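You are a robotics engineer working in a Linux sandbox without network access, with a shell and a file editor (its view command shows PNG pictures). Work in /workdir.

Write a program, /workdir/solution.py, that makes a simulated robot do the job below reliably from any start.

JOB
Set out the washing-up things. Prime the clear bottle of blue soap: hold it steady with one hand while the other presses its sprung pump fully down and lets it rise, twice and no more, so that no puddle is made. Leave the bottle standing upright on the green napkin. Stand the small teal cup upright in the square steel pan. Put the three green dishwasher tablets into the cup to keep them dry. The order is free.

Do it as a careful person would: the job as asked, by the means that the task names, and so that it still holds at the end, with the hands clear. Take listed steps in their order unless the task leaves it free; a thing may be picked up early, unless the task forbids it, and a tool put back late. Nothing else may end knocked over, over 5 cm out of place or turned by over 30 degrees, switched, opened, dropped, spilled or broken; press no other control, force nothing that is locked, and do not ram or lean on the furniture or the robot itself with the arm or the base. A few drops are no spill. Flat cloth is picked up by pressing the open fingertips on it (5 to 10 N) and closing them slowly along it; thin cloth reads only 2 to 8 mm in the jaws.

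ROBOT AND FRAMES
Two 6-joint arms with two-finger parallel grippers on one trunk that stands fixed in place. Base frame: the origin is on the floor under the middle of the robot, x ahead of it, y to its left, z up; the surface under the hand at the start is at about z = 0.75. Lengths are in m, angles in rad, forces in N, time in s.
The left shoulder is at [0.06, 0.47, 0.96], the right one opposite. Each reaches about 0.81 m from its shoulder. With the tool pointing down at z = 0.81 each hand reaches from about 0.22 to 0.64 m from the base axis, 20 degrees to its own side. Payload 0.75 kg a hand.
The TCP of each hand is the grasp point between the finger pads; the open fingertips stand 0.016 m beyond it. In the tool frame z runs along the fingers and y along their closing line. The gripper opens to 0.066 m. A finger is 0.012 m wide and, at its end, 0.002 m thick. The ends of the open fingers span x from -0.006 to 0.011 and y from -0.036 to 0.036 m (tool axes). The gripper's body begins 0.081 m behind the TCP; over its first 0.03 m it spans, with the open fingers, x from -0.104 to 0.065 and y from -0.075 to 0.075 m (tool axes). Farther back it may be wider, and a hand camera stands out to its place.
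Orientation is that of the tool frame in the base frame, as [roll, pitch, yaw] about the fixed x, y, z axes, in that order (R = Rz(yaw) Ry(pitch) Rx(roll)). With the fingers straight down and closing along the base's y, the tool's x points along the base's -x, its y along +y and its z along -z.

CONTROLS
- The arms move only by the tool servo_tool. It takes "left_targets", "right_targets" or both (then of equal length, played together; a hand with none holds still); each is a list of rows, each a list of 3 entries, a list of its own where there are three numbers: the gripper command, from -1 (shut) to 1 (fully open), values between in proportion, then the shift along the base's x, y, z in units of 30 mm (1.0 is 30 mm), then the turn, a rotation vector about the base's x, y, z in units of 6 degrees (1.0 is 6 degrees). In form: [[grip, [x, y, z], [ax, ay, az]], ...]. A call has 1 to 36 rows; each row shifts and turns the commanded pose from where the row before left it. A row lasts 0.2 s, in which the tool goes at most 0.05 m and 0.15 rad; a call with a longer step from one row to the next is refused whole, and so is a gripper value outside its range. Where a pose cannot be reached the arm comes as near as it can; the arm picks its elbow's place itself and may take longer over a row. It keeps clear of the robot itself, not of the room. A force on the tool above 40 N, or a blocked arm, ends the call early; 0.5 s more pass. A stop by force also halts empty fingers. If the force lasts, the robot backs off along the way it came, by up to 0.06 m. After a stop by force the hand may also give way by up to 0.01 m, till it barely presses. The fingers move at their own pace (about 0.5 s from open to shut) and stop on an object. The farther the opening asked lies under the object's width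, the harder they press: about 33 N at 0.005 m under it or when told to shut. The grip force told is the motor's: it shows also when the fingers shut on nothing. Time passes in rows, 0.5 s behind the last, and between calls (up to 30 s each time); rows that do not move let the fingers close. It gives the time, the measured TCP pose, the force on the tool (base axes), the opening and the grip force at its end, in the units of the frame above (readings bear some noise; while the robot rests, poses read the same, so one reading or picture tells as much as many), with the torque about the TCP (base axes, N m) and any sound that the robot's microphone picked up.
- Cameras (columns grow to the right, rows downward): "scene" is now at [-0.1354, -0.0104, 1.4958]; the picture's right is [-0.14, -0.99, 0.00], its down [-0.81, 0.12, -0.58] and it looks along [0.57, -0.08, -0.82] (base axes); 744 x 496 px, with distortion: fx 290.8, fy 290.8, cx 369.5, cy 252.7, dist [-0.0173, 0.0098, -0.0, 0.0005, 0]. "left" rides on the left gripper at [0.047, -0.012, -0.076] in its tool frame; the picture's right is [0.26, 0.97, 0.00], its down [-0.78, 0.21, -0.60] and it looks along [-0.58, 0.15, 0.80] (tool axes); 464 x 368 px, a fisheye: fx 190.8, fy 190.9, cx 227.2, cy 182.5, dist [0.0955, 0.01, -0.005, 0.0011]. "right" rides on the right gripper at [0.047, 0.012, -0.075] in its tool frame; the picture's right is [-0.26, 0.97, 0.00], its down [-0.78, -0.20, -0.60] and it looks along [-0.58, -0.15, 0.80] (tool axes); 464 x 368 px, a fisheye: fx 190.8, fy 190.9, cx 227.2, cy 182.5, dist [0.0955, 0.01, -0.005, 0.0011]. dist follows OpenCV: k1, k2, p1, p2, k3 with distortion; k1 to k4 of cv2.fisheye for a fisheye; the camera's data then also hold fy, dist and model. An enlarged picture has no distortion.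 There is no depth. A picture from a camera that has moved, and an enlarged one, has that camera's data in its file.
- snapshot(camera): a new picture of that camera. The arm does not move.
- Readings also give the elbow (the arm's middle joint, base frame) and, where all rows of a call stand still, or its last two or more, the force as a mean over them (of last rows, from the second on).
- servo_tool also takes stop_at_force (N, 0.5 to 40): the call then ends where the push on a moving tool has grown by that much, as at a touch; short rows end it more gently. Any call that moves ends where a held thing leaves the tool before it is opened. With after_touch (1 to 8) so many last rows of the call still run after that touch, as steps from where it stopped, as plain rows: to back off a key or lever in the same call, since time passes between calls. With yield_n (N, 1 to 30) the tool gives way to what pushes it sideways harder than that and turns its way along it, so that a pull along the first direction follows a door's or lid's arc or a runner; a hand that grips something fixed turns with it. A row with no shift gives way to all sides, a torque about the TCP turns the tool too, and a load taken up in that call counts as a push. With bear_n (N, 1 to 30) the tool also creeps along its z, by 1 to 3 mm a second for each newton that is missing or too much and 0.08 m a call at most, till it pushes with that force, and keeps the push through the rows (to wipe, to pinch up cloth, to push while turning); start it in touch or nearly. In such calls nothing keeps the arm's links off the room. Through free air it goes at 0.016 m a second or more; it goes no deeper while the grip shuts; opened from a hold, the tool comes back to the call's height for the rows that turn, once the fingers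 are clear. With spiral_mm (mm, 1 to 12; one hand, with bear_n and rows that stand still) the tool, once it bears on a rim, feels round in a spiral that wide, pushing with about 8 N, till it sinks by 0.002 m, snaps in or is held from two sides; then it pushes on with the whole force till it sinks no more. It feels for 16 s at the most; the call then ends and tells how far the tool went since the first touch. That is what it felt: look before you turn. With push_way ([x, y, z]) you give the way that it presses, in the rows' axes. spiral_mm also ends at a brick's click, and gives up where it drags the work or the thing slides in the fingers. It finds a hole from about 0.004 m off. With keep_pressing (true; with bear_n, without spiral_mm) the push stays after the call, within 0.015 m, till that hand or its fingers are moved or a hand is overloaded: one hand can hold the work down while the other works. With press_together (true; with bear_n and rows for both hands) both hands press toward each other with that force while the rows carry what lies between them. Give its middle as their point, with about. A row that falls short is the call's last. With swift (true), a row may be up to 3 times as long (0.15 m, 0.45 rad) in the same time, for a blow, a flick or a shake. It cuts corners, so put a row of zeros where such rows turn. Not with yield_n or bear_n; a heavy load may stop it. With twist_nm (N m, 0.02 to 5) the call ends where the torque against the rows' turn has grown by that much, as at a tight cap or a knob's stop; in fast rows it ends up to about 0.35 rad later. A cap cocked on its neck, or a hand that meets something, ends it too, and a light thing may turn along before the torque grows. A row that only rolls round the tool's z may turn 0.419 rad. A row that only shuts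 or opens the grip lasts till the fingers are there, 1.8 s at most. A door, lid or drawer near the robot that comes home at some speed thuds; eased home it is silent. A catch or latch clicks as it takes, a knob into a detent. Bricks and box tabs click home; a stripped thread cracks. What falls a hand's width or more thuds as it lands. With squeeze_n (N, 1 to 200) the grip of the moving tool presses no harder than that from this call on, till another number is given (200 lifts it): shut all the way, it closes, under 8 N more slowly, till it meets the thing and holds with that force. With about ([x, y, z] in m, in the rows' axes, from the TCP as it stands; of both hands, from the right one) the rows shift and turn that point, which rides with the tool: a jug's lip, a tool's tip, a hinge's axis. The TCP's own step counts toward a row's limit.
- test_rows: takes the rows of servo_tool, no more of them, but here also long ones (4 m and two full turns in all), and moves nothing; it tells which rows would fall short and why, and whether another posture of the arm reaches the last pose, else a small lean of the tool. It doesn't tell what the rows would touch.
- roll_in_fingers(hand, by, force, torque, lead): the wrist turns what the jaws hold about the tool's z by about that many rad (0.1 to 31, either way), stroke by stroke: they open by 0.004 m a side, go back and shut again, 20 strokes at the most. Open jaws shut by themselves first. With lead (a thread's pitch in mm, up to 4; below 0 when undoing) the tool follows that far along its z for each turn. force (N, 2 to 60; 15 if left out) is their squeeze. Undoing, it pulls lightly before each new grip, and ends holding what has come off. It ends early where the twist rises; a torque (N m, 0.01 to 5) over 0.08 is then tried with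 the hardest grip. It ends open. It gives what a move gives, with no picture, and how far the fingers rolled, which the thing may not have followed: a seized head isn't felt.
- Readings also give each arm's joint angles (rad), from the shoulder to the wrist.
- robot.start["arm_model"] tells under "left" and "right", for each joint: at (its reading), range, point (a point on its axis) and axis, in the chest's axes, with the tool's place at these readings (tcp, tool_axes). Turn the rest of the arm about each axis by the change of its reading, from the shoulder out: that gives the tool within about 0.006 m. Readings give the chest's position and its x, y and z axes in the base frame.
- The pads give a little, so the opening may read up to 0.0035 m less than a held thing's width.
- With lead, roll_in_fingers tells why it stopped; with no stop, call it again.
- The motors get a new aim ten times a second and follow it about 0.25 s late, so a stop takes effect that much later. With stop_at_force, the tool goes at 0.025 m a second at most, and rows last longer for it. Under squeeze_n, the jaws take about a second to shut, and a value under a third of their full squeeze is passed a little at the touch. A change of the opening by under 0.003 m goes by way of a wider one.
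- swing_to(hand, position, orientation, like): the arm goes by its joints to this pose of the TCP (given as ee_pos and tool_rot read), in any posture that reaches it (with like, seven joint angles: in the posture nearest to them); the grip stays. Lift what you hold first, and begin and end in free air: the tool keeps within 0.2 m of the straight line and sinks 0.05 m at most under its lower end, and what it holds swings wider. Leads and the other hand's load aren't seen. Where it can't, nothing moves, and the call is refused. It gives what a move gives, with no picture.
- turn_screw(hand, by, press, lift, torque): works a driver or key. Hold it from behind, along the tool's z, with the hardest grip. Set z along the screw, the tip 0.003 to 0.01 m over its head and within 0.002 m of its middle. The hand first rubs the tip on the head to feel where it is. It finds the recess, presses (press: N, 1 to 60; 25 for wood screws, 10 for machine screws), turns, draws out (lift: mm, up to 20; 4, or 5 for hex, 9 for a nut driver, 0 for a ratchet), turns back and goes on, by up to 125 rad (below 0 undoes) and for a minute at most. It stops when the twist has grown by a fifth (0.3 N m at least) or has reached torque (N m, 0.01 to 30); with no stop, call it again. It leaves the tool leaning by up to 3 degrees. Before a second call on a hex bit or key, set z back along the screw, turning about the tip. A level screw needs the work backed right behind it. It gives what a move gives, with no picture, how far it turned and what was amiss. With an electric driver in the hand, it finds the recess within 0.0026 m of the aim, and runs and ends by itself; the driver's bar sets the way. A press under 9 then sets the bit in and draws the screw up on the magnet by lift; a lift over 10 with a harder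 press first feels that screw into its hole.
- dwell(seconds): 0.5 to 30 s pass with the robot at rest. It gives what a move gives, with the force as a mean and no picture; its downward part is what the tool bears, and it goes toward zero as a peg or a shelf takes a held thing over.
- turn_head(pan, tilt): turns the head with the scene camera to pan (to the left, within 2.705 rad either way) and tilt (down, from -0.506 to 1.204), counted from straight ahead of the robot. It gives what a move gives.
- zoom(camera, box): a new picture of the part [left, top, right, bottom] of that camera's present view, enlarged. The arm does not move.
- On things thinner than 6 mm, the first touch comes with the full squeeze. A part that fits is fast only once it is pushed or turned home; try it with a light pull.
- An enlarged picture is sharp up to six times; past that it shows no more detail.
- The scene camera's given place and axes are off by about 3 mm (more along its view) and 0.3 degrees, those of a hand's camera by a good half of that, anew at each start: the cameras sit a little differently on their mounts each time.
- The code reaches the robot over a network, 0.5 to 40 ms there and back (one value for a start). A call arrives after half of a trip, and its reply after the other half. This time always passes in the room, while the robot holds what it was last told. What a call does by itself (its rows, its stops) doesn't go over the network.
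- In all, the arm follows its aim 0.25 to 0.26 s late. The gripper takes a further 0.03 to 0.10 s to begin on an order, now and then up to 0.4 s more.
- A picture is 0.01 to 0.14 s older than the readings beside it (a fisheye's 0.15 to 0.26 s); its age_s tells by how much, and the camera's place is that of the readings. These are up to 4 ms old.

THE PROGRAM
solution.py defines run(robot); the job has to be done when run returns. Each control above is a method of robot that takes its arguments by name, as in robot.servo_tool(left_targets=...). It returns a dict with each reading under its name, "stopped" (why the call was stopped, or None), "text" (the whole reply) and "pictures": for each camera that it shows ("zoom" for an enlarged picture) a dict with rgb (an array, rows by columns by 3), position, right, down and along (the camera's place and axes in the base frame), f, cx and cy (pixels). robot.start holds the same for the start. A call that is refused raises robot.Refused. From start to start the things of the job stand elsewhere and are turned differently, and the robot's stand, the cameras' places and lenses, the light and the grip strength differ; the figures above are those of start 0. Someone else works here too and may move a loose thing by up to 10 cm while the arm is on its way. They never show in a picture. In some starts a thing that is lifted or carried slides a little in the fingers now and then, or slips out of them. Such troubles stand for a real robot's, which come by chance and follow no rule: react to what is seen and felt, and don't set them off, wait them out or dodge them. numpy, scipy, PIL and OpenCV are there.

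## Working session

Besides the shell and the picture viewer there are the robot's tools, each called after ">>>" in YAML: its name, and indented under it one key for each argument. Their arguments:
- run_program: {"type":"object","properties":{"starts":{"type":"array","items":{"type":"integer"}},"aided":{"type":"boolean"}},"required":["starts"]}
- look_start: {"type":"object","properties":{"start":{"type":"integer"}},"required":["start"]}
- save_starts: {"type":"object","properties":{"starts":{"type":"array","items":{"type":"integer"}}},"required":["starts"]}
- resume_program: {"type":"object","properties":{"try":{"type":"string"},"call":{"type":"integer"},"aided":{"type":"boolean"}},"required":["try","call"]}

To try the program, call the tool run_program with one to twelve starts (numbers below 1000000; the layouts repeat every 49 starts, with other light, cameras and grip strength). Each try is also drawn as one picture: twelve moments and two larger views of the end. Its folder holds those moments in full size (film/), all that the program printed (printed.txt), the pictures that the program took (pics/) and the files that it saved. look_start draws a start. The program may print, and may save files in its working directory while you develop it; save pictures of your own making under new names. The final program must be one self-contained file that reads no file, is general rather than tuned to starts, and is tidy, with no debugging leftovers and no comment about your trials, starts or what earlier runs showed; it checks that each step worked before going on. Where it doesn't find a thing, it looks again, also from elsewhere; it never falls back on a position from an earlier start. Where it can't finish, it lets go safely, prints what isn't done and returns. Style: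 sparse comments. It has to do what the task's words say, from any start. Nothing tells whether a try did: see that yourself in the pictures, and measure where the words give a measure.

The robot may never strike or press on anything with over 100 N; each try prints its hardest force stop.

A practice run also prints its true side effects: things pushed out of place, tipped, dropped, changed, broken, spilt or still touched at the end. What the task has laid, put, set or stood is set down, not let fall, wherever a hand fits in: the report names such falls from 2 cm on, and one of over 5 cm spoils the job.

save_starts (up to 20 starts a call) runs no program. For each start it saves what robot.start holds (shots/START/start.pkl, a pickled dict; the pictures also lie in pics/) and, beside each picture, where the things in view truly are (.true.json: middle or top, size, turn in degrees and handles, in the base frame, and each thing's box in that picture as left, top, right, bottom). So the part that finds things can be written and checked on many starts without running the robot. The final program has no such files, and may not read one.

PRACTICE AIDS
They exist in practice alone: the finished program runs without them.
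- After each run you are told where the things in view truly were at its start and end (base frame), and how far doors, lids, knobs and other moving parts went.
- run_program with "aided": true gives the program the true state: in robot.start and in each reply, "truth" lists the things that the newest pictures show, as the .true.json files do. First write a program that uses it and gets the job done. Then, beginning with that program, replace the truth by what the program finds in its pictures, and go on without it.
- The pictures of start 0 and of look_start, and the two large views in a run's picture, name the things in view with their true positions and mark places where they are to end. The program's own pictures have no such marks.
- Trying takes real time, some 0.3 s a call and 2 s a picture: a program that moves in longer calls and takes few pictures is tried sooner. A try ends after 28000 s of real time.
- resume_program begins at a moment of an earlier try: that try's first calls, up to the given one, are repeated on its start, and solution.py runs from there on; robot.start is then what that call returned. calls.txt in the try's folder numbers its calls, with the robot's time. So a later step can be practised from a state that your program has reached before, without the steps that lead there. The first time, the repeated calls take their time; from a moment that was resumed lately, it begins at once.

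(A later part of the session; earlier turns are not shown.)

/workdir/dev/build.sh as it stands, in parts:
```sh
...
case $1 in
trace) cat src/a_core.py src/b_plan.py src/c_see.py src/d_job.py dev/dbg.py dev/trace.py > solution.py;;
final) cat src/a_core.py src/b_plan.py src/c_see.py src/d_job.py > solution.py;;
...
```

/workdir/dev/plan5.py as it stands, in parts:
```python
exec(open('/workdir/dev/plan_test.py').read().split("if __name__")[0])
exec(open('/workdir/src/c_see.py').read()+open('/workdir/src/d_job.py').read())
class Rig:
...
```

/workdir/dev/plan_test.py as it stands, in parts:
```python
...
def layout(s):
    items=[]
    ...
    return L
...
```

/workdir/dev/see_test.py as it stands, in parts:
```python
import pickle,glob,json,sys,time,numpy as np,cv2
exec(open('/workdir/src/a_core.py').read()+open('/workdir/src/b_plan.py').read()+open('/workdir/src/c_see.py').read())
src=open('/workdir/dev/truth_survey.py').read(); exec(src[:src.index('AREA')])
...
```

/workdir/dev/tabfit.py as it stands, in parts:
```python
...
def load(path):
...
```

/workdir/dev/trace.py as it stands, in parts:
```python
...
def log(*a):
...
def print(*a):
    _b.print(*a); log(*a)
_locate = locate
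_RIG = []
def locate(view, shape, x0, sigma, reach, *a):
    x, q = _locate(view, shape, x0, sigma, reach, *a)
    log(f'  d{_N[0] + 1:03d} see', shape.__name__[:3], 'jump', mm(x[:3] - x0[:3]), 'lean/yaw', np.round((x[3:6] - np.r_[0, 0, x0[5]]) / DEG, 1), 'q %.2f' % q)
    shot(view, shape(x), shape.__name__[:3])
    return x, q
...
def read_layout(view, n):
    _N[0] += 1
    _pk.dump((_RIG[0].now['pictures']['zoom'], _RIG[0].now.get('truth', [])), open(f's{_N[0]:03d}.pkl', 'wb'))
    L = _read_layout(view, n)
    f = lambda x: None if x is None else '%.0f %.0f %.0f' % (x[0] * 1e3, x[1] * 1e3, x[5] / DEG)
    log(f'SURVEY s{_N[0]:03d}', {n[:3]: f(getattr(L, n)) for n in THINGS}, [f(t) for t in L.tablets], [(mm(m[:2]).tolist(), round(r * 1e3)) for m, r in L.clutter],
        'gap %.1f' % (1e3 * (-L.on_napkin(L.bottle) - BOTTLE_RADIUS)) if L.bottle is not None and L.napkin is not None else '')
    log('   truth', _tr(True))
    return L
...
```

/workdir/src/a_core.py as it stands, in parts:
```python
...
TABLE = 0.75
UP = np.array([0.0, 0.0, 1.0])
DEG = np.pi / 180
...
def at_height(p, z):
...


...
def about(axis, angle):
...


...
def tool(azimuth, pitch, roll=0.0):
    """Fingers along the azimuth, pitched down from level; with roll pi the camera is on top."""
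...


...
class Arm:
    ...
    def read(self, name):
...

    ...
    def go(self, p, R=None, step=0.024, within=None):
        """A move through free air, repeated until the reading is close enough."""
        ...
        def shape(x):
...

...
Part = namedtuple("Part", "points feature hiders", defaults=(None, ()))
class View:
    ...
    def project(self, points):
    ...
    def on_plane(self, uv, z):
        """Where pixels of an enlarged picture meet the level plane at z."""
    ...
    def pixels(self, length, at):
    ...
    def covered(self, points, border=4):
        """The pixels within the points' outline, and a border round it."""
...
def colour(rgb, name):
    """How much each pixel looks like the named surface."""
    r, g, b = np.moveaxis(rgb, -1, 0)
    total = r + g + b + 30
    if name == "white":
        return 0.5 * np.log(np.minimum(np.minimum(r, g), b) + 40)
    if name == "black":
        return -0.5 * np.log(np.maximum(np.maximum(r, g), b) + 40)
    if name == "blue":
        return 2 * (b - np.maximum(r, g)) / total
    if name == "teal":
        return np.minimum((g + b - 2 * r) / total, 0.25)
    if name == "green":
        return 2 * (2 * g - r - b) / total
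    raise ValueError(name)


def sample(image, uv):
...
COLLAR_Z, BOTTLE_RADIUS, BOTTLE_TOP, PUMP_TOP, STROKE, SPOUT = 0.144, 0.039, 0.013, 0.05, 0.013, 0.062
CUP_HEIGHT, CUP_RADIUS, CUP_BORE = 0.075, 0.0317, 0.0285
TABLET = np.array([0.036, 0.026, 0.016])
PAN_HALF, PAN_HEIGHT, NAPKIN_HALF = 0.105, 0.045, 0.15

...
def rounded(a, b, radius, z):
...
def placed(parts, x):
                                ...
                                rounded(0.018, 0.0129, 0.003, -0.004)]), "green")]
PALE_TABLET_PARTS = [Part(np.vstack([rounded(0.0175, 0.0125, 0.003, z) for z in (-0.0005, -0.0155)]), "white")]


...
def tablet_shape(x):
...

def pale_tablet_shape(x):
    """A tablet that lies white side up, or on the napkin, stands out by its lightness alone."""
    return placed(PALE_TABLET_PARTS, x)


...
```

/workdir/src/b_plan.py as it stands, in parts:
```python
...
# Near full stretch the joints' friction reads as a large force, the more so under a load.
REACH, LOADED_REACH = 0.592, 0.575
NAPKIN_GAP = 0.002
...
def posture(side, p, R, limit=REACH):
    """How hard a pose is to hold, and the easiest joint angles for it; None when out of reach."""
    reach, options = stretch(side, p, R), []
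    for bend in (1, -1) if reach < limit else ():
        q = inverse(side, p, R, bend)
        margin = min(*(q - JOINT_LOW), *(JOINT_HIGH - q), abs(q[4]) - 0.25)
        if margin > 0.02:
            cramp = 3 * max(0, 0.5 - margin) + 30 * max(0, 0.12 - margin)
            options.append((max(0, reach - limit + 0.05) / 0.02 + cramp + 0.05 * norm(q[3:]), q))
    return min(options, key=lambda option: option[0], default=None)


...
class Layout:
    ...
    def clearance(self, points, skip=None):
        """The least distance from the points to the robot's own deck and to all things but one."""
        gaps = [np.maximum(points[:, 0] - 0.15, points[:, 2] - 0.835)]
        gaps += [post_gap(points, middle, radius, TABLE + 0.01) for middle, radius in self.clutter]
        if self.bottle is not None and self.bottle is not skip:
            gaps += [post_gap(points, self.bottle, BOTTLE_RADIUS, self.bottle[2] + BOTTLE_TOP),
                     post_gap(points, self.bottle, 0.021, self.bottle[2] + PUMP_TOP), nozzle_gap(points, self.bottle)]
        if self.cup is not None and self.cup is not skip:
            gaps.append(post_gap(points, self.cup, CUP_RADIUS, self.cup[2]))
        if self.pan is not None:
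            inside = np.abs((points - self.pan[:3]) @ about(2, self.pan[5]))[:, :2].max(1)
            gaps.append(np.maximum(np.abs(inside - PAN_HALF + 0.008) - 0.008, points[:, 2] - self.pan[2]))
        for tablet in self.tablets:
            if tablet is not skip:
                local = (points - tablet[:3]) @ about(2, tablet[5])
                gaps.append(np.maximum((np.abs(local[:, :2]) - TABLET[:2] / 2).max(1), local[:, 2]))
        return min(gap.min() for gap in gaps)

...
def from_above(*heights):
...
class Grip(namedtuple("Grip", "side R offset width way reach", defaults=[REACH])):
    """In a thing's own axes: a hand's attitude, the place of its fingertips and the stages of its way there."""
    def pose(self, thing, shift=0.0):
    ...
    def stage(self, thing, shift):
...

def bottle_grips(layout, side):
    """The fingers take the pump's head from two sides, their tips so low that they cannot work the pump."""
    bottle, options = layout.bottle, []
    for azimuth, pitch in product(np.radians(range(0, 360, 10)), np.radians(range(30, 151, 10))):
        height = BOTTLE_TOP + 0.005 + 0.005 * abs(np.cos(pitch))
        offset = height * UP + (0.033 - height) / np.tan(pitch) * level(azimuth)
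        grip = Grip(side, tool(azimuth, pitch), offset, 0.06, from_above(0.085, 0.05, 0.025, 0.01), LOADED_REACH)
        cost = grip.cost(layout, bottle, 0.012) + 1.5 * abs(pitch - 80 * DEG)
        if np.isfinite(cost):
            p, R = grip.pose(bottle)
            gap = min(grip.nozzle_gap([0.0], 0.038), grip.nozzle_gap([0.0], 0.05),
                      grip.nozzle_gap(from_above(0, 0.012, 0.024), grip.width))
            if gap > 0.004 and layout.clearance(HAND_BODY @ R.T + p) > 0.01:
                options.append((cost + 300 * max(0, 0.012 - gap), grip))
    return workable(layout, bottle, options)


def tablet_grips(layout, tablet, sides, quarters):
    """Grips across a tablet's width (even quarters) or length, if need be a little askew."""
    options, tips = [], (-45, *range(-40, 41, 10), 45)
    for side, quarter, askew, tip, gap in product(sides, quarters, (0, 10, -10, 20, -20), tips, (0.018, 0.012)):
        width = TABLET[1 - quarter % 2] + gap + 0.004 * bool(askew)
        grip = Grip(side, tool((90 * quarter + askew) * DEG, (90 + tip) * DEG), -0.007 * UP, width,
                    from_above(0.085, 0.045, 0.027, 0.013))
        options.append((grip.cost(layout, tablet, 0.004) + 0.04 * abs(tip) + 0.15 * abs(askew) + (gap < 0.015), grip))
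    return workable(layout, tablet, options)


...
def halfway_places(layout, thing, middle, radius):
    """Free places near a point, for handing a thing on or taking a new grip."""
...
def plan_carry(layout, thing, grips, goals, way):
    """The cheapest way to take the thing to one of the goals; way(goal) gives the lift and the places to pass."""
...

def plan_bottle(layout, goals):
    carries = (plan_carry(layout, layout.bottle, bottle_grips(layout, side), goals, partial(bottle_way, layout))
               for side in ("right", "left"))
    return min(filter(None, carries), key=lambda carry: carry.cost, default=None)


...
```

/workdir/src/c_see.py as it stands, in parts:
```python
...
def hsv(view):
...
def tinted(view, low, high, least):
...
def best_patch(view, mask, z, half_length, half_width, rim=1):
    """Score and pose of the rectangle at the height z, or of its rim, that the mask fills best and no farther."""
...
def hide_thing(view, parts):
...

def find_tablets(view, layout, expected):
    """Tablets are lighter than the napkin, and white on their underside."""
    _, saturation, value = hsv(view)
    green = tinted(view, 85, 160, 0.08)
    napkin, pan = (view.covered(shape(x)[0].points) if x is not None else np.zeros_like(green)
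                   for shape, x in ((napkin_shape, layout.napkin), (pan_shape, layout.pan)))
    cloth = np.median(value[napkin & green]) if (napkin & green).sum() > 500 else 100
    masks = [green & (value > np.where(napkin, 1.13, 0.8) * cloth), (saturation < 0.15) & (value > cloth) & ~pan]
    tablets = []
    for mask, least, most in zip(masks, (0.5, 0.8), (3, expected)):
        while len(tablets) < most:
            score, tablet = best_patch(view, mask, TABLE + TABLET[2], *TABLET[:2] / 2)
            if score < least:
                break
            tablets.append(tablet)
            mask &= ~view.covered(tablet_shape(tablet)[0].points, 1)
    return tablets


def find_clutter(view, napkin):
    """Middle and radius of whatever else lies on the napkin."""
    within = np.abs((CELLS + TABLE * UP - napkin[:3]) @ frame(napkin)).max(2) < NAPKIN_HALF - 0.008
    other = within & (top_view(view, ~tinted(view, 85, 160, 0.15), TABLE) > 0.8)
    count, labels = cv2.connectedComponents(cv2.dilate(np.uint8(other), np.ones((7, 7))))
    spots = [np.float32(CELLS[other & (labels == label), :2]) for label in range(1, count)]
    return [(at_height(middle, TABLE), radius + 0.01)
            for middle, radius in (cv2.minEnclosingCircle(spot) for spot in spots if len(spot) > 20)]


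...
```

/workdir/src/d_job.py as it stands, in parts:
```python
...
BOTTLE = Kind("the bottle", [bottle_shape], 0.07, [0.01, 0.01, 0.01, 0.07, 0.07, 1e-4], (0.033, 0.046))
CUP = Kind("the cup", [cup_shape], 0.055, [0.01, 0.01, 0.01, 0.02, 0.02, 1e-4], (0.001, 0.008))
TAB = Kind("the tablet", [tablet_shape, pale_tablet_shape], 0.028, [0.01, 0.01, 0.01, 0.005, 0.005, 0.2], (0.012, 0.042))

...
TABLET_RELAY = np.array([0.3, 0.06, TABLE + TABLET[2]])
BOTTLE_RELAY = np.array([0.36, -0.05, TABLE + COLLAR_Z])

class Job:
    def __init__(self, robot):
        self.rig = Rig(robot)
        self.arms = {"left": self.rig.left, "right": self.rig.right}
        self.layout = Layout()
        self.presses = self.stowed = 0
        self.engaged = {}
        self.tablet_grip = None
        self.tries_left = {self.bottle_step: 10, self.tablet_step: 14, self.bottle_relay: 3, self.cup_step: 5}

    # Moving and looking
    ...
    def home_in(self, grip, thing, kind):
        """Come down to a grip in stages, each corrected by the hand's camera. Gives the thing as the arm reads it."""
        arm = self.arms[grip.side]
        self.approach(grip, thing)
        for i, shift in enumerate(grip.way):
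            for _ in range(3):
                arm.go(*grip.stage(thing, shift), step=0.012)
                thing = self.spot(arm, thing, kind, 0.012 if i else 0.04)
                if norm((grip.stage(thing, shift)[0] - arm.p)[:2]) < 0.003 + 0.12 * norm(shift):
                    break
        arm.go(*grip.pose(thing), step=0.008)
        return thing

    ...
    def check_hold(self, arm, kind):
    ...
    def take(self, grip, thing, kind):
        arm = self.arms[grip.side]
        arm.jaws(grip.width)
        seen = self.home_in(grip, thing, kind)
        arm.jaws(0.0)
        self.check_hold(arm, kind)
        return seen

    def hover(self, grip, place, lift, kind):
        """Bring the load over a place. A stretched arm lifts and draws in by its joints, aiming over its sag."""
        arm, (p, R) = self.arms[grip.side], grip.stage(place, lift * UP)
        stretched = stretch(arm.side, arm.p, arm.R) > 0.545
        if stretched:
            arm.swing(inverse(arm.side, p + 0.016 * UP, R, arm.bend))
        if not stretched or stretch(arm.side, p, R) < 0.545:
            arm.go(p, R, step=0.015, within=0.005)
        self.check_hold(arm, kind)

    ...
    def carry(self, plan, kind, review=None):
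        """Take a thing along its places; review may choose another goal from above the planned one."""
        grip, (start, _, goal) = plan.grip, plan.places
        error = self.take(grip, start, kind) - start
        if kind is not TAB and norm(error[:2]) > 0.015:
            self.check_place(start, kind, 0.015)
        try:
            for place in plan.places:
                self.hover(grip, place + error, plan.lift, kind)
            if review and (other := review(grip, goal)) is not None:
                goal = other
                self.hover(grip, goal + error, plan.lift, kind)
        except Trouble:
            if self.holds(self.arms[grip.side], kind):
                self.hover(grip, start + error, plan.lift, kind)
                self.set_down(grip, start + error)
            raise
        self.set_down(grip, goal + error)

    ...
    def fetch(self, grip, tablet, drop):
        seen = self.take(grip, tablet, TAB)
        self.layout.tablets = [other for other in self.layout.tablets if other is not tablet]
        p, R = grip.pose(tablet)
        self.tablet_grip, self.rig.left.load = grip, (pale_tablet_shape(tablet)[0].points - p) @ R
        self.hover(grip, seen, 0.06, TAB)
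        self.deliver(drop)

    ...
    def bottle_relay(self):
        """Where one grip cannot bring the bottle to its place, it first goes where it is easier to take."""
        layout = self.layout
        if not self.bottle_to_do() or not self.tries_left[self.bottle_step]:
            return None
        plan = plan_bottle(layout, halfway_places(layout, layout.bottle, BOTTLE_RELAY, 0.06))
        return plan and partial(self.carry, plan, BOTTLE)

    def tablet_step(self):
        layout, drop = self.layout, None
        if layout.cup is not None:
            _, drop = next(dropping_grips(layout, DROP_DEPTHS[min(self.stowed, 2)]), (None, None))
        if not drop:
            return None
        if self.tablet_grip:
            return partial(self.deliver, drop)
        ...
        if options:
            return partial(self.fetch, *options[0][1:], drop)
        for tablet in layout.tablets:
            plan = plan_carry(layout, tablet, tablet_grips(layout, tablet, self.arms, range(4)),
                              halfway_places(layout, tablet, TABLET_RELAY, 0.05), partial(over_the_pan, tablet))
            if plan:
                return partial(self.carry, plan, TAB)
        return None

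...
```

```bash
cd /workdir && grep -E "HOVER|^CARRY| r go .*bot |INHAND bot" runs/035_start272/trace.txt | sed -E 's/ w [0-9.]+( g [0-9.]+)?//; s/ +/ /g' | cut -c1-110 | head -10; echo; grep -vE "truth" runs/035_start272/trace.txt | sed -E 's/ +/ /g; s/\{.*\}//' | cut -c1-150 | grep -B22 -A32 "not in the fingers"
```

```text
CARRY t=2 call 5 the bottle right lift 0.025 to [312.3 -89.4] turn -75
 HOVER off [ -0.1 -2.4 -24.1] stretch 0.577 dt 0.8
 d006 INHAND bot [ 0.7 -0.4 0.8] lean [ 2.5 -1.3] q 0.88 bot 522 59 750 t1
 r go c24 off [-0.5 1.5 0.3] | bot 452 1 758 t22
 HOVER off [-0.5 1.5 0.3] stretch 0.475 dt 4.3
 d007 INHAND bot [ 8.1 3.7 -0.1] lean [-0.5 -2.3] q 0.17 
 r go c27 off [ 0.4 -0.6 1.8] | bot 343 -103 753 t21
 HOVER off [ 0.4 -0.6 1.8] stretch 0.453 dt 3.3
 d008 INHAND bot [7.3 0.3 1.4] lean [-2.3 0.4] q 0.18 
 HOVER off [ 0. -1.1 -0.2] stretch 0.424 dt 1.3

 d033 see pal jump [-0.7 -3.8 10.6] lean/yaw [ 0. -0. 0.9] q 0.04
Looking again: the tablet is not where it was.
 l jaws[0.044] c116 p [420.8 227.1 819.8] w 43.5 g 0.0 F [-11.1 6.4 4.2] | tab 325 275 750 t0
 l rise[0.01] c118 p [418.8 228.9 834.1] w 43.5 g 0.0 F [-1.3 1.4 -9.8] | 
 l go c119 off [ 3. -0.7 1.8] w 43.5 | 
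SURVEY s034  ['320 270 152'] [([424.0, -33.0], 79), ([391.5, -190.3], 40)] gap -60.7
FETCH t=112 call 121 
 l jaws[0.044] c122 p [ 283.4 398.4 1095.6] w 43.5 g 0.1 F [ 8.8 -4.8 4.1] | 
 l go c124 off [-0.6 -1.1 0.2] w 43.5 | 
 d035 see tab jump [12.1 7.6 -2.6] lean/yaw [ 0. -0. -2.5] q 1.00
 l go c126 off [ 3. -0.1 -0.1] w 43.5 | 
 d036 see tab jump [3.6 3.3 1.1] lean/yaw [ 0. 0. -0.4] q 1.00
 l go c128 off [-3.8 1.8 -0.8] w 43.5 | 
 d037 see tab jump [-7.3 -2.9 -5.7] lean/yaw [ 0. 0. -0.2] q 0.98
 l go c130 off [0.8 0.8 0.7] w 43.5 | 
 d038 see tab jump [-2.2 -2.9 0.1] lean/yaw [ 0.1 -0. -0.4] q 1.00
 l go c132 off [-1. -1.2 0.1] w 43.5 | 
 d039 see tab jump [-0.5 -1.1 2.4] lean/yaw [ 0.1 -0. 0. ] q 0.97
 l go c134 off [ 2.2 0. -0. ] w 43.5 | 
 FINAL tab err [-0.2 0.8 -1.3] q 0.99 pitch 80 stretch 0.373
 l jaws[0.0] c136 p [334.6 269.8 768.6] w 25.3 g 27.6 F [-8.3 7.4 5.1] | tab 326 276 750 t0
 l go c137 off [-0.5 -3.1 1.2] w 0.0 | tab 340 272 750 t90
Looking again: the tablet is not in the fingers.
 l jaws[0.044] c138 p [330.9 266.6 830.6] w 43.8 g 0.0 F [ 0.8 -1.4 -7.5] | 
 l rise[0.01] c139 p [331.1 267.3 846.5] w 43.8 g 0.1 F [-2.7 -0.2 -9.6] | 
 l go c140 off [ 1.5 0.4 -0.2] w 43.8 | 
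SURVEY s040  [] [([418.0, -34.0], 73), ([391.8, -189.2], 39)] gap -60.6
SURVEY s041  [] [([431.0, -185.0], 33), ([696.0, -77.0], 79)] gap -23.6
SURVEY s042  ['246 -442 92'] [] gap -39.0
CARRY t=140 call 148 the tablet right lift 0.063 to [270. 60.] turn -92
 r jaws[0.054] c149 p [ 282.5 -399. 1094.6] w 54.4 g 0.0 F [6. 2.6 3.8] | 
 r go c151 off [-0.3 -0.6 -1.1] w 54.4 | 
 d043 see tab jump [-11.9 -3.5 14.5] lean/yaw [ 0. 0. -1.7] q 0.12
 d044 see pal jump [-2.9 -3.1 18.5] lean/yaw [ 0. 0. -1.1] q 0.39
Looking again: the tablet is not where it was.
 r jaws[0.054] c153 p [ 238.6 -429.8 857.2] w 54.4 g 0.0 F [1.4 0.7 8. ] | 
 r rise[0.01] c154 p [ 231.7 -431. 865.6] w 54.4 g 0.1 F [ 0.2 1. -12.4] | 
 r go c155 off [ 1.8 -1. 1.7] w 54.4 | 
SURVEY s045  [] [([418.0, -34.0], 73), ([391.5, -190.3], 40)] gap -60.6
SURVEY s046  ['424 -310 120'] [([441.0, -182.0], 33), ([704.0, -107.0], 109)] gap -19.9
CARRY t=156 call 160 the bottle right lift 0.025 to [ 300. -110.] turn 0
 r jaws[0.06] c161 p [ 282.9 -399.3 1095. ] w 60.5 g 0.2 F [10.4 3. 4.7] | 
 r go c163 off [-0.1 -0.5 -0.3] w 60.5 | 
 d047 see bot jump [15.3 -4.8 -2.8] lean/yaw [-3.2 -3.4 0. ] q 0.89
 r go c165 off [-1.5 -1.1 0.1] w 60.5 | pan 550 240 750 t0
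 d048 see bot jump [-1.2 2.3 1.7] lean/yaw [-3.3 -3.7 -0. ] q 0.89
 r go c167 off [-0.7 0.2 -0.3] w 60.5 | 
 d049 see bot jump [-3.2 2.7 -1. ] lean/yaw [-3.2 -3.4 0. ] q 0.85
 r go c169 off [-1.9 0.1 -0.2] w 60.5 | 
 d050 see bot jump [-1.2 0.1 0.6] lean/yaw [-3. -3.4 -0. ] q 0.77
 r go c171 off [ 0.4 0.6 -0.5] w 60.5 | 
 FINAL bot err [ 0.6 -0.2 -2.7] q 0.79 pitch 77 stretch 0.491
 r jaws[0.0] c173 p [ 389.3 -107.8 925.3] w 37.4 g 28.1 F [4.5 7.7 8.4] | bot 383 -110 750 t0; pump 0.2
 r go c175 off [ 2.1 -2.1 0.9] w 37.4 | bot 383 -110 777 t1; nap 520 -163 1.00
 HOVER off [ 2.1 -2.1 0.9] stretch 0.498 dt 1.6
```

```bash
cd /workdir && for r in 272 380 349; do echo == $r; grep -E "HOVER|^CARRY|INHAND (bot|cup)" runs/035_start$r/trace.txt | sed -E 's/ +/ /g; s/; tab.*//; s/ d[0-9]+ INHAND//; s/HOVER off//' | cut -c1-90 | grep -B1 -A3 -E "stretch 0.5[4-9]" | head -24; done; grep -E "jaws\[0.0\] c(19|2[0-1])" runs/035_start272/trace.txt;  sed -n 18,26p runs/035_start272/calls.txt
```

```text
== 272
CARRY t=2 call 5 the bottle right lift 0.025 to [312.3 -89.4] turn -75
  [ -0.1 -2.4 -24.1] stretch 0.577 dt 0.8
 bot [ 0.7 -0.4 0.8] lean [ 2.5 -1.3] q 0.88 bot 522 59 750 t1
  [-0.5 1.5 0.3] stretch 0.475 dt 4.3
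 bot [ 8.1 3.7 -0.1] lean [-0.5 -2.3] q 0.17 
--
 bot [ 0.6 -0.2 3.1] lean [-0.7 -0.2] q 0.74 
  [ 0.3 -1. -4.1] stretch 0.581 dt 7.0
 bot [ 0.8 -0.1 2.2] lean [-0.6 -0.1] q 0.68 
  [-0.3 0.8 0. ] stretch 0.538 dt 2.1
 bot [0.9 0. 2. ] lean [-0.7 0.3] q 0.79 
== 380
CARRY t=3 call 5 the bottle right lift 0.025 to [468.6 -91. ] turn 112
  [ -0.6 -2.8 -28.5] stretch 0.572 dt 0.9
 bot [-2.5 0.4 4.9] lean [-0.6 -1.4] q 0.59 bot 578 -47 750 t2
  [ 0.2 -0.3 0.1] stretch 0.495 dt 4.2
 bot [ 3.1 2.2 -0.2] lean [ 2.9 -0.9] q 0.37 
  [-0.2 0.5 -1.3] stretch 0.551 dt 4.9
 bot [ 0.3 4.9 -0.1] lean [2.8 3.2] q 0.40 
CARRY t=47 call 41 the bottle right lift 0.025 to [493.4 -87.5] turn -0
  [ 1.1 -0.7 -0.5] stretch 0.518 dt 1.6
--
  [-1.2 0.8 -0.5] stretch 0.520 dt 2.0
  [ -5.6 5. -17. ] stretch 0.577 dt 0.9
  [ -1.3 5.9 -14.9] stretch 0.574 dt 0.9
CARRY t=276 call 288 the cup left lift 0.063 to [610.2 158.5] turn 20
  [ 2. -1.9 -3.6] stretch 0.445 dt 1.5
 cup [-0.8 2.8 3.6] lean [-0.1 -0.1] q 0.89 
--
 cup [-0.6 2.6 3.6] lean [-0.1 -0.1] q 0.89 
  [-0.7 1.1 -2.4] stretch 0.558 dt 2.4
 cup [-1.8 2.4 3.2] lean [-0. -0.1] q 0.91 cup 607 169 817 t2
== 349
CARRY t=11 call 9 the bottle right lift 0.025 to [ 365.6 -139.2] turn -83
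  [ -1.7 -3.7 -12.8] stretch 0.554 dt 0.9
 bot [-0.3 0.4 5.2] lean [ 0.3 -0.4] q 0.78 bot 421 55 761 t3
  [ 0.2 0.8 -0.9] stretch 0.450 dt 3.3
 bot [2.6 2.3 4.5] lean [ 4.6 -5.3] q 0.75 
--
 bot [-0.3 0.1 3.7] lean [0.1 0.3] q 0.74 
  [-0.5 2.1 -1.8] stretch 0.546 dt 2.5
 bot [-0.2 -0. 3.4] lean [0. 0.2] q 0.75 
  [ 1.3 -1.1 2. ] stretch 0.420 dt 1.3
  [ 2.9 -2.5 1. ] stretch 0.484 dt 1.5
CARRY t=210 call 218 the tablet right lift 0.063 to [300. 60.] turn -4
  [ -4.9 -4.1 -22.5] stretch 0.575 dt 0.9
  [ 0.2 0.2 -1.4] stretch 0.506 dt 2.3
  [1. 0.7 0.1] stretch 0.465 dt 3.8
  [-0.1 -2.2 -0.9] stretch 0.479 dt 1.5
--
 cup [-1.1 -1. 2.1] lean [-0.8 0.7] q 0.87 
  [ 0.6 0.9 -3.8] stretch 0.543 dt 1.8
 cup [-0.8 -0.5 2.3] lean [-0.7 0.9] q 0.95 
 r jaws[0.0] c205 p [ 308.2 -108.5  927.3] w 38.1 g 28.7 F [-0.9  0.8  6.5] | pump 0.2
18 22.1 s servo_tool
19 22.9 s swing_to
20 22.9 s zoom
21 24.4 s swing_to
22 25.8 s swing_to
23 26.5 s servo_tool
24 27.2 s servo_tool
25 27.2 s zoom
26 29.8 s servo_tool
```

```bash
cd /workdir && cat dev/see_show.py; cat > dev/t8.py <<'E'
import pickle
exec(open('/workdir/dev/plan5.py').read().split("if __name__=='__main__':\n  for")[0])
ims=[]
for f,p in (('s040',(0.34,0.272)),('s034',(0.325,0.275)),('s042',(0.34,0.272)),('s047',(0.34,0.272))):
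    fs=glob.glob(f'/workdir/runs/035_start272/{f}.pkl')
    if not fs: continue
    pic,tr=pickle.load(open(fs[0],'rb')); v=View(pic); u=v.project(np.r_[p,0.76])[0].astype(int); print(f,v.size,u)
    im=np.pad(pic['rgb'],((60,60),(60,60),(0,0)))[u[1]+20:u[1]+100,u[0]+20:u[0]+100]
    if im.shape[:2]==(80,80): ims.append(cv2.resize(im[:,:,::-1],(320,320),interpolation=cv2.INTER_CUBIC))
cv2.imwrite('/workdir/dev/v.png',np.hstack(ims))
E
python dev/t8.py
```

```text
import sys; sys.path.insert(0,'/workdir/dev')
from see_test import *
from mont import mont
def overlay(p,L,zoom=1.6,box=(100,40,700,420)):
    v=View(p); im=cv2.resize(np.ascontiguousarray(np.asarray(p['rgb'])[:,:,::-1]),None,fx=zoom,fy=zoom,interpolation=cv2.INTER_CUBIC)
    parts=[]
    for x,sh in [(L.bottle,bottle_shape),(L.cup,cup_shape),(L.pan,pan_shape),(L.napkin,napkin_shape)]+[(t,tablet_shape) for t in L.tablets]:
        if x is not None: parts+=sh(x)
    for part in parts:
        hull=cv2.convexHull(((v.project(part.points)+0.5)*zoom-0.5).astype(np.float32))[:,0]
        cv2.polylines(im,[np.round(hull*16).astype(np.int32)],True,(0,0,255),1,cv2.LINE_AA,4)
    for u in [u for m,r in L.clutter for u in v.project(m+ring(r,0))]: cv2.circle(im,tuple(int(c*zoom) for c in u),1,(255,0,255),-1)
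    b=[int(c*zoom) for c in box]; return im[b[1]:b[3],b[0]:b[2]]
if __name__=='__main__':
    ims=[]
    for a in sys.argv[1:]:
        f=sorted(glob.glob(f'/workdir/runs/{a}.pkl'))[0]; p,t=pickle.load(open(f,'rb')); ims.append(overlay(p,read_layout(View(p),3),1.3))
    mont(ims,2,'/workdir/dev/v.png')
s040 [744 500] [171 308]
s034 [744 500] [167 318]
s042 [464 464] [432  26]
```

View /workdir/dev/v.png

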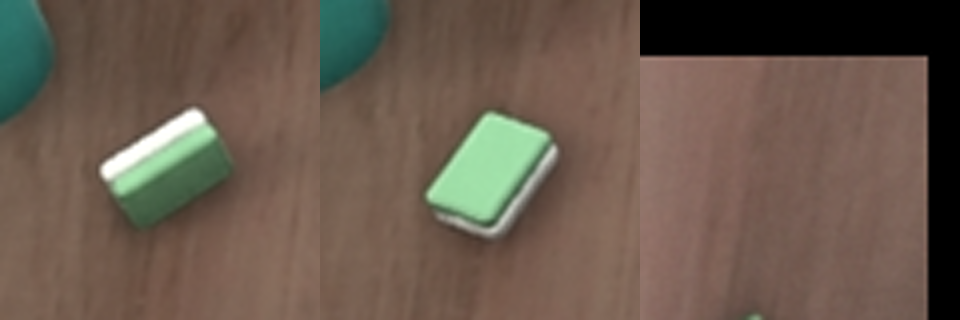

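```bash
cd /workdir && python - <<'E'
def rep(a,b):
    global s
    assert s.count(a)==1,(s.count(a),a)
    s=s.replace(a,b)
p='src/a_core.py'; s=open(p).read()
rep('''    if name == "green":
        return 2 * (2 * g - r - b) / total
''','''    if name == "green":
        return 2 * (2 * g - r - b) / total
    if name == "green or white":
        return 0.3 * np.log(g + 40) + 2 * np.minimum((g - r) / total, 0.04)
''')
rep('''CUP_HEIGHT, CUP_RADIUS, CUP_BORE = 0.075, 0.0317, 0.0285
TABLET = np.array([0.036, 0.026, 0.016])
''','''CUP_HEIGHT, CUP_RADIUS = 0.075, 0.0317
TABLET = np.array([0.036, 0.026, 0.016])
TABLET_SIZES = (TABLET, TABLET[[0, 2, 1]], TABLET[[1, 2, 0]])  # flat, on edge, on end
''')
rep('''PALE_TABLET_PARTS = [Part(np.vstack([rounded(0.0175, 0.0125, 0.003, z) for z in (-0.0005, -0.0155)]), "white")]
''','')
rep('''def pale_tablet_shape(x):
    """A tablet that lies white side up, or on the napkin, stands out by its lightness alone."""
    return placed(PALE_TABLET_PARTS, x)
''','''def tablet_size(tablet):
    return min(TABLET_SIZES, key=lambda size: abs(TABLE + size[2] - tablet[2]))


def box_shape(size, feature, x):
    """A tablet's whole outline, for one that does not show a clear green top."""
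    a, b, height = size - 0.001
    return placed([Part(np.vstack([rounded(a / 2, b / 2, 0.003, -0.0005 - z) for z in (0, height)]), feature)], x)
''')
open(p,'w').write(s)

p='src/b_plan.py'; s=open(p).read()
rep("REACH, LOADED_REACH = 0.592, 0.575","REACH, LOADED_REACH, EASY_REACH = 0.592, 0.575, 0.555")
rep("max(0, reach - limit + 0.05) / 0.02","max(0, reach - 0.53) / 0.02")
rep("def bottle_grips(layout, side):","def bottle_grips(layout, side, reach):")
rep("from_above(0.085, 0.05, 0.025, 0.01), LOADED_REACH)","from_above(0.085, 0.05, 0.025, 0.01), reach)")
rep('''def plan_bottle(layout, goals):
    carries = (plan_carry(layout, layout.bottle, bottle_grips(layout, side), goals, partial(bottle_way, layout))
               for side in ("right", "left"))''','''def plan_bottle(layout, goals, reach=EASY_REACH):
    carries = (plan_carry(layout, layout.bottle, bottle_grips(layout, side, reach), goals, partial(bottle_way, layout))
               for side in ("right", "left"))''')
rep('''    options, tips = [], (-45, *range(-40, 41, 10), 45)
''','''    options, size, tips = [], tablet_size(tablet), (-45, *range(-40, 41, 10), 45)
''')
rep('''        width = TABLET[1 - quarter % 2] + gap + 0.004 * bool(askew)
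        grip = Grip(side, tool((90 * quarter + askew) * DEG, (90 + tip) * DEG), -0.007 * UP, width,
                    from_above(0.085, 0.045, 0.027, 0.013))
''','''        R, depth = tool((90 * quarter + askew) * DEG, (90 + tip) * DEG), size[2] / 2 - 0.001
        width = size[1 - quarter % 2] + gap + 0.004 * bool(askew)
        grip = Grip(side, R, -depth * UP, width, from_above(*(depth + np.array([0.078, 0.038, 0.02, 0.006]))))
''')
rep("np.abs(local[:, :2]) - TABLET[:2] / 2","np.abs(local[:, :2]) - tablet_size(tablet)[:2] / 2")
open(p,'w').write(s)

p='src/c_see.py'; s=open(p).read()
a=s.index("def find_tablets"); b=s.index("def find_clutter")
s=s[:a]+'''def hide_tablet(view, tablet):
    view.hidden |= view.covered(box_shape(tablet_size(tablet), None, tablet)[0].points, 1)


def tablet_lie(view, layers, near):
    """Try a tablet's green and white layers in all the ways it can lie. Gives quality, green side up and pose."""
    uv, span, best = view.project(near)[0], int(view.pixels(0.028, near)), (-np.inf,)
    seen = np.dstack([cv2.getRectSubPix(np.float32(np.where(view.hidden, 0.5, layer)), (3 * span + 1,) * 2, uv)
                      for layer in layers])
    for size, sign, yaw in product(TABLET_SIZES, (1, -1), np.radians(range(0, 180, 10))):
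        R, across, usual = about(2, yaw), np.eye(3)[size.argmin()], size is TABLET and sign == 1
        middle, drawn = at_height(near, TABLE + size[2] / 2), np.zeros((2 * span + 1, 2 * span + 1, 2), np.float32)
        offset = view.project(middle)[0] - span
        corners = np.array(list(product((-0.5, 0.5), repeat=3))) * size * (1 - across / 2)
        for side in sorted((sign, -sign), key=lambda side: side * (view.position - middle) @ R @ across):
            hull = cv2.convexHull(np.int32(16 * (view.project(middle + (corners + side * size * across / 4) @ R.T) - offset)))
            cv2.fillConvexPoly(drawn, hull, (1, 0) if side == sign else (0, 1), shift=4)
        _, overlap, _, place = cv2.minMaxLoc(cv2.matchTemplate(seen, drawn, cv2.TM_CCORR))
        gain = 2 * overlap - drawn.sum()
        if gain * (1 + 0.15 * usual) > best[0]:
            top = at_height(view.on_plane(uv + place - span / 2, middle[2])[0], TABLE + size[2])
            best = (gain * (1 + 0.15 * usual), gain / drawn.sum(), usual, pose(top, yaw))
    return best[1:]


def find_tablets(view, layout, expected):
    """Tablets are green on top, lighter than the napkin, and white below; one that fell may lie on any side."""
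    _, saturation, value = hsv(view)
    green = tinted(view, 85, 160, 0.08)
    napkin, pan = (view.covered(shape(x)[0].points) if x is not None else np.zeros_like(green)
                   for shape, x in ((napkin_shape, layout.napkin), (pan_shape, layout.pan)))
    cloth = np.median(value[napkin & green]) if (napkin & green).sum() > 500 else 100
    green &= ~napkin | (value > 1.13 * cloth)
    white = ~green & (saturation < 0.17) & (value > 0.7 * cloth)
    tablets = []
    for mask, most, doubtful in ((green & (value > 0.8 * cloth), 3, False), (green | white & ~pan, expected, True)):
        for _ in range(5):
            score, tablet = best_patch(view, mask, TABLE + TABLET[2], *TABLET[:2] / 2)
            if score < 0.5 or len(tablets) >= most:
                break
            quality, usual, other = tablet_lie(view, (green, white), tablet[:3])
            if quality > 0.5 or not doubtful:
                tablets.append(other if doubtful or (quality > 0.5 and not usual) else tablet)
                hide_tablet(view, tablets[-1])
            mask &= ~view.covered(tablet_shape(tablet)[0].points, 1)
    return tablets


'''+s[b:]
rep("    for tablet in layout.tablets:\n        hide_thing(view, tablet_shape(tablet))","    for tablet in layout.tablets:\n        hide_thing(view, box_shape(tablet_size(tablet), None, tablet))")
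open(p,'w').write(s)

p='src/d_job.py'; s=open(p).read()
a=s.index('''        """Bring the load over a place. A stretched'''); b=s.index("        self.check_hold(arm, kind)",a)
s=s[:a]+'''        arm = self.arms[grip.side]
        arm.go(*grip.stage(place, lift * UP), step=0.015, within=0.005)
'''+s[b:]
rep('''[tablet_shape, pale_tablet_shape], 0.028''','''[tablet_shape], 0.028''')
rep('''

class Job:''','''

def tablet_kind(tablet):
    size = tablet_size(tablet)
    boxes = [partial(box_shape, size, feature) for feature in ("green or white", "white")]
    return TAB._replace(shapes=TAB.shapes + boxes if size is TABLET else boxes)


class Job:''')
rep("if kind is not TAB and norm","if kind in (BOTTLE, CUP) and norm")
rep("seen = self.take(grip, tablet, TAB)","seen = self.take(grip, tablet, tablet_kind(tablet))")
rep("(pale_tablet_shape(tablet)[0].points - p) @ R","(box_shape(tablet_size(tablet), None, tablet)[0].points - p) @ R")
rep('''        plan = plan_bottle(layout, halfway_places(layout, layout.bottle, BOTTLE_RELAY, 0.06))
''','''        places = halfway_places(layout, layout.bottle, BOTTLE_RELAY, 0.06)
        plan = plan_bottle(layout, places) or plan_bottle(layout, places, LOADED_REACH)
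''')
rep('''            plan = plan_carry(layout, tablet, tablet_grips(layout, tablet, self.arms, range(4)),
                              halfway_places(layout, tablet, TABLET_RELAY, 0.05), partial(over_the_pan, tablet))
            if plan:
                return partial(self.carry, plan, TAB)''','''            places = halfway_places(layout, tablet, at_height(TABLET_RELAY, tablet[2]), 0.05)
            grips = tablet_grips(layout, tablet, self.arms, range(4))
            plan = plan_carry(layout, tablet, grips, places, partial(over_the_pan, tablet))
            if plan:
                return partial(self.carry, plan, tablet_kind(tablet))''')
rep("self.bottle_relay: 3,","self.bottle_relay: 6,")
open(p,'w').write(s)
p='dev/trace.py'; s=open(p).read()
s=s.replace("shape.__name__[:3]","_nm(shape)").replace("_locate = locate","def _nm(shape): return getattr(shape, '__name__', None) and shape.__name__[:3] or 'box' + shape.args[1][:1]\n_locate = locate")
s=s.replace("[f(t) for t in L.tablets]","[f(t) + ' h%.0f' % (1e3 * (t[2] - TABLE)) for t in L.tablets]")
open(p,'w').write(s)
E
cat dev/see_test.py; cat dev/see_all.py
```

```text
import pickle,glob,json,sys,time,numpy as np,cv2
exec(open('/workdir/src/a_core.py').read()+open('/workdir/src/b_plan.py').read()+open('/workdir/src/c_see.py').read())
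src=open('/workdir/dev/truth_survey.py').read(); exec(src[:src.index('AREA')])
np.set_printoptions(precision=1,suppress=True,linewidth=220)
def compare(L,T):
    out=[]
    for n,per in (('bottle',2*np.pi),('cup',None),('pan',np.pi/2),('napkin',np.pi/2)):
        a,b=getattr(L,n),getattr(T,n)
        if a is None or b is None: out.append(f'{n[:3]} {"NONE" if a is None else "notruth"}'); continue
        out.append('%s %4.1f %4.1f'%(n[:3],*((a-b)[:2]*1e3))+(' %4.0f'%np.degrees(wrap(a[5]-b[5],per)) if per else ''))
    e=[]
    for t in L.tablets:
        b=min(T.tablets,key=lambda u:norm(u[:2]-t[:2]),default=None)
        e.append('FALSE' if b is None or norm(b[:2]-t[:2])>0.02 else '%.0f/%.0f'%(norm(b[:2]-t[:2])*1e3,np.degrees(wrap(t[5]-b[5],np.pi))))
    out.append(f'tab {len(L.tablets)}of{len(T.tablets)} '+' '.join(e))
    c=L.clutter
    out.append('clut '+' '.join('%.0f,%.0f r%.0f'%(*m[:2]*1e3,r*1e3) for m,r in c))
    return ' | '.join(out)
if __name__=='__main__':
    fs=[f for a in sys.argv[1:] for f in sorted(glob.glob(f'/workdir/runs/{a}*/s*.pkl'))]
    for f in fs:
        p,t=pickle.load(open(f,'rb')); t0=time.time()
        L=read_layout(View(p),3); print(f[14:-4].replace('start',''),compare(L,from_truth(t)),'%.1fs'%(time.time()-t0))
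import sys; sys.path.insert(0,'/workdir/dev')
import see_test
from see_test import *
# low-resolution start pictures, resampled to look like a survey picture: a check of thresholds over many lights
def fake(pic):
    v=View(pic); f=v.f[0]*2.2; c=v.project(np.array([0.45,0,0.75]))[0]; 
    a=np.array([0.45,0,0.75])-v.position; a/=norm(a); r=np.cross(v.axes[:,1],a); r/=norm(r); d=np.cross(a,r)
    X,Y=np.meshgrid(np.arange(744)-372,np.arange(500)-250); P=v.position+a+X.ravel()[:,None]/f*r+Y.ravel()[:,None]/f*d
    uv=v.project(P).reshape(500,744,2).astype(np.float32)
    return dict(rgb=cv2.remap(np.asarray(pic['rgb']),uv,None,cv2.INTER_CUBIC),position=v.position,right=r,down=d,along=a,f=f,cx=372,cy=250)
bp=see_test.best_patch; SC=[]
def spy(*a,**k):
    r=bp(*a,**k); SC.append(round(float(r[0]),2)); return r
see_test.best_patch=spy
data=[(f[22:27],*pickle.load(open(f,'rb'))) for f in sorted(glob.glob('/workdir/runs/02[23]*/s001.pkl'))]
if len(sys.argv)>1:
    data=[(d[15:],fake(pickle.load(open(d+'/start.pkl','rb'))['pictures']['scene']),json.load(open(d+'/pics/000_scene.true.json'))['things']) for d in sorted(glob.glob('/workdir/shots/*'))]
import re
allsc=[]
for n,p,t in data:
    SC.clear(); s=compare(read_layout(View(p),3),from_truth(t)); allsc.append(SC[:8])
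    nums=[abs(float(x)) for x in re.findall(r'-?\d+\.?\d*',s[:s.index('tab')])]
    if 'NONE' in s or 'FALSE' in s or max(nums)>13 or '3of3' not in s: print(n,s,SC)
print(np.round(np.percentile(np.array([a for a in allsc if len(a)==8]),[0,10,50,100],axis=0)*100))
```

```bash
cd /workdir; ls; ls src dev; wc -l src/*
```

```text
dev
pics
runs
shots
solution.py
src
start0
dev:
an1.py
brief.sh
build.sh
colstat.py
dbg.py
e1.py
e10.py
e11.py
e12.py
e13.py
e14.py
e15.py
e16.py
e17.py
e18.py
e2.py
e3.py
e4.py
e5.py
e6.py
e7.py
e8.py
e9.py
geo.py
geo2.py
geo3.py
geo4.py
lib0.py
m0.png
m12.png
m24.png
m36.png
mont.py
nap.py
p0.txt
p1.txt
pan_fit.py
plan2.py
plan3.py
plan4.py
plan5.py
plan_test.py
pnp.py
see_all.py
see_low.py
see_show.py
see_test.py
show.py
summ.py
surv.py
t1.py
t6.py
t7.py
t8.py
tabfit.py
trace.py
truth_survey.py
v.png
v1.png
vis0.py

src:
a_core.py
b_plan.py
c_see.py
d_job.py
  546 src/a_core.py
  359 src/b_plan.py
  187 src/c_see.py
  373 src/d_job.py
 1465 total
```

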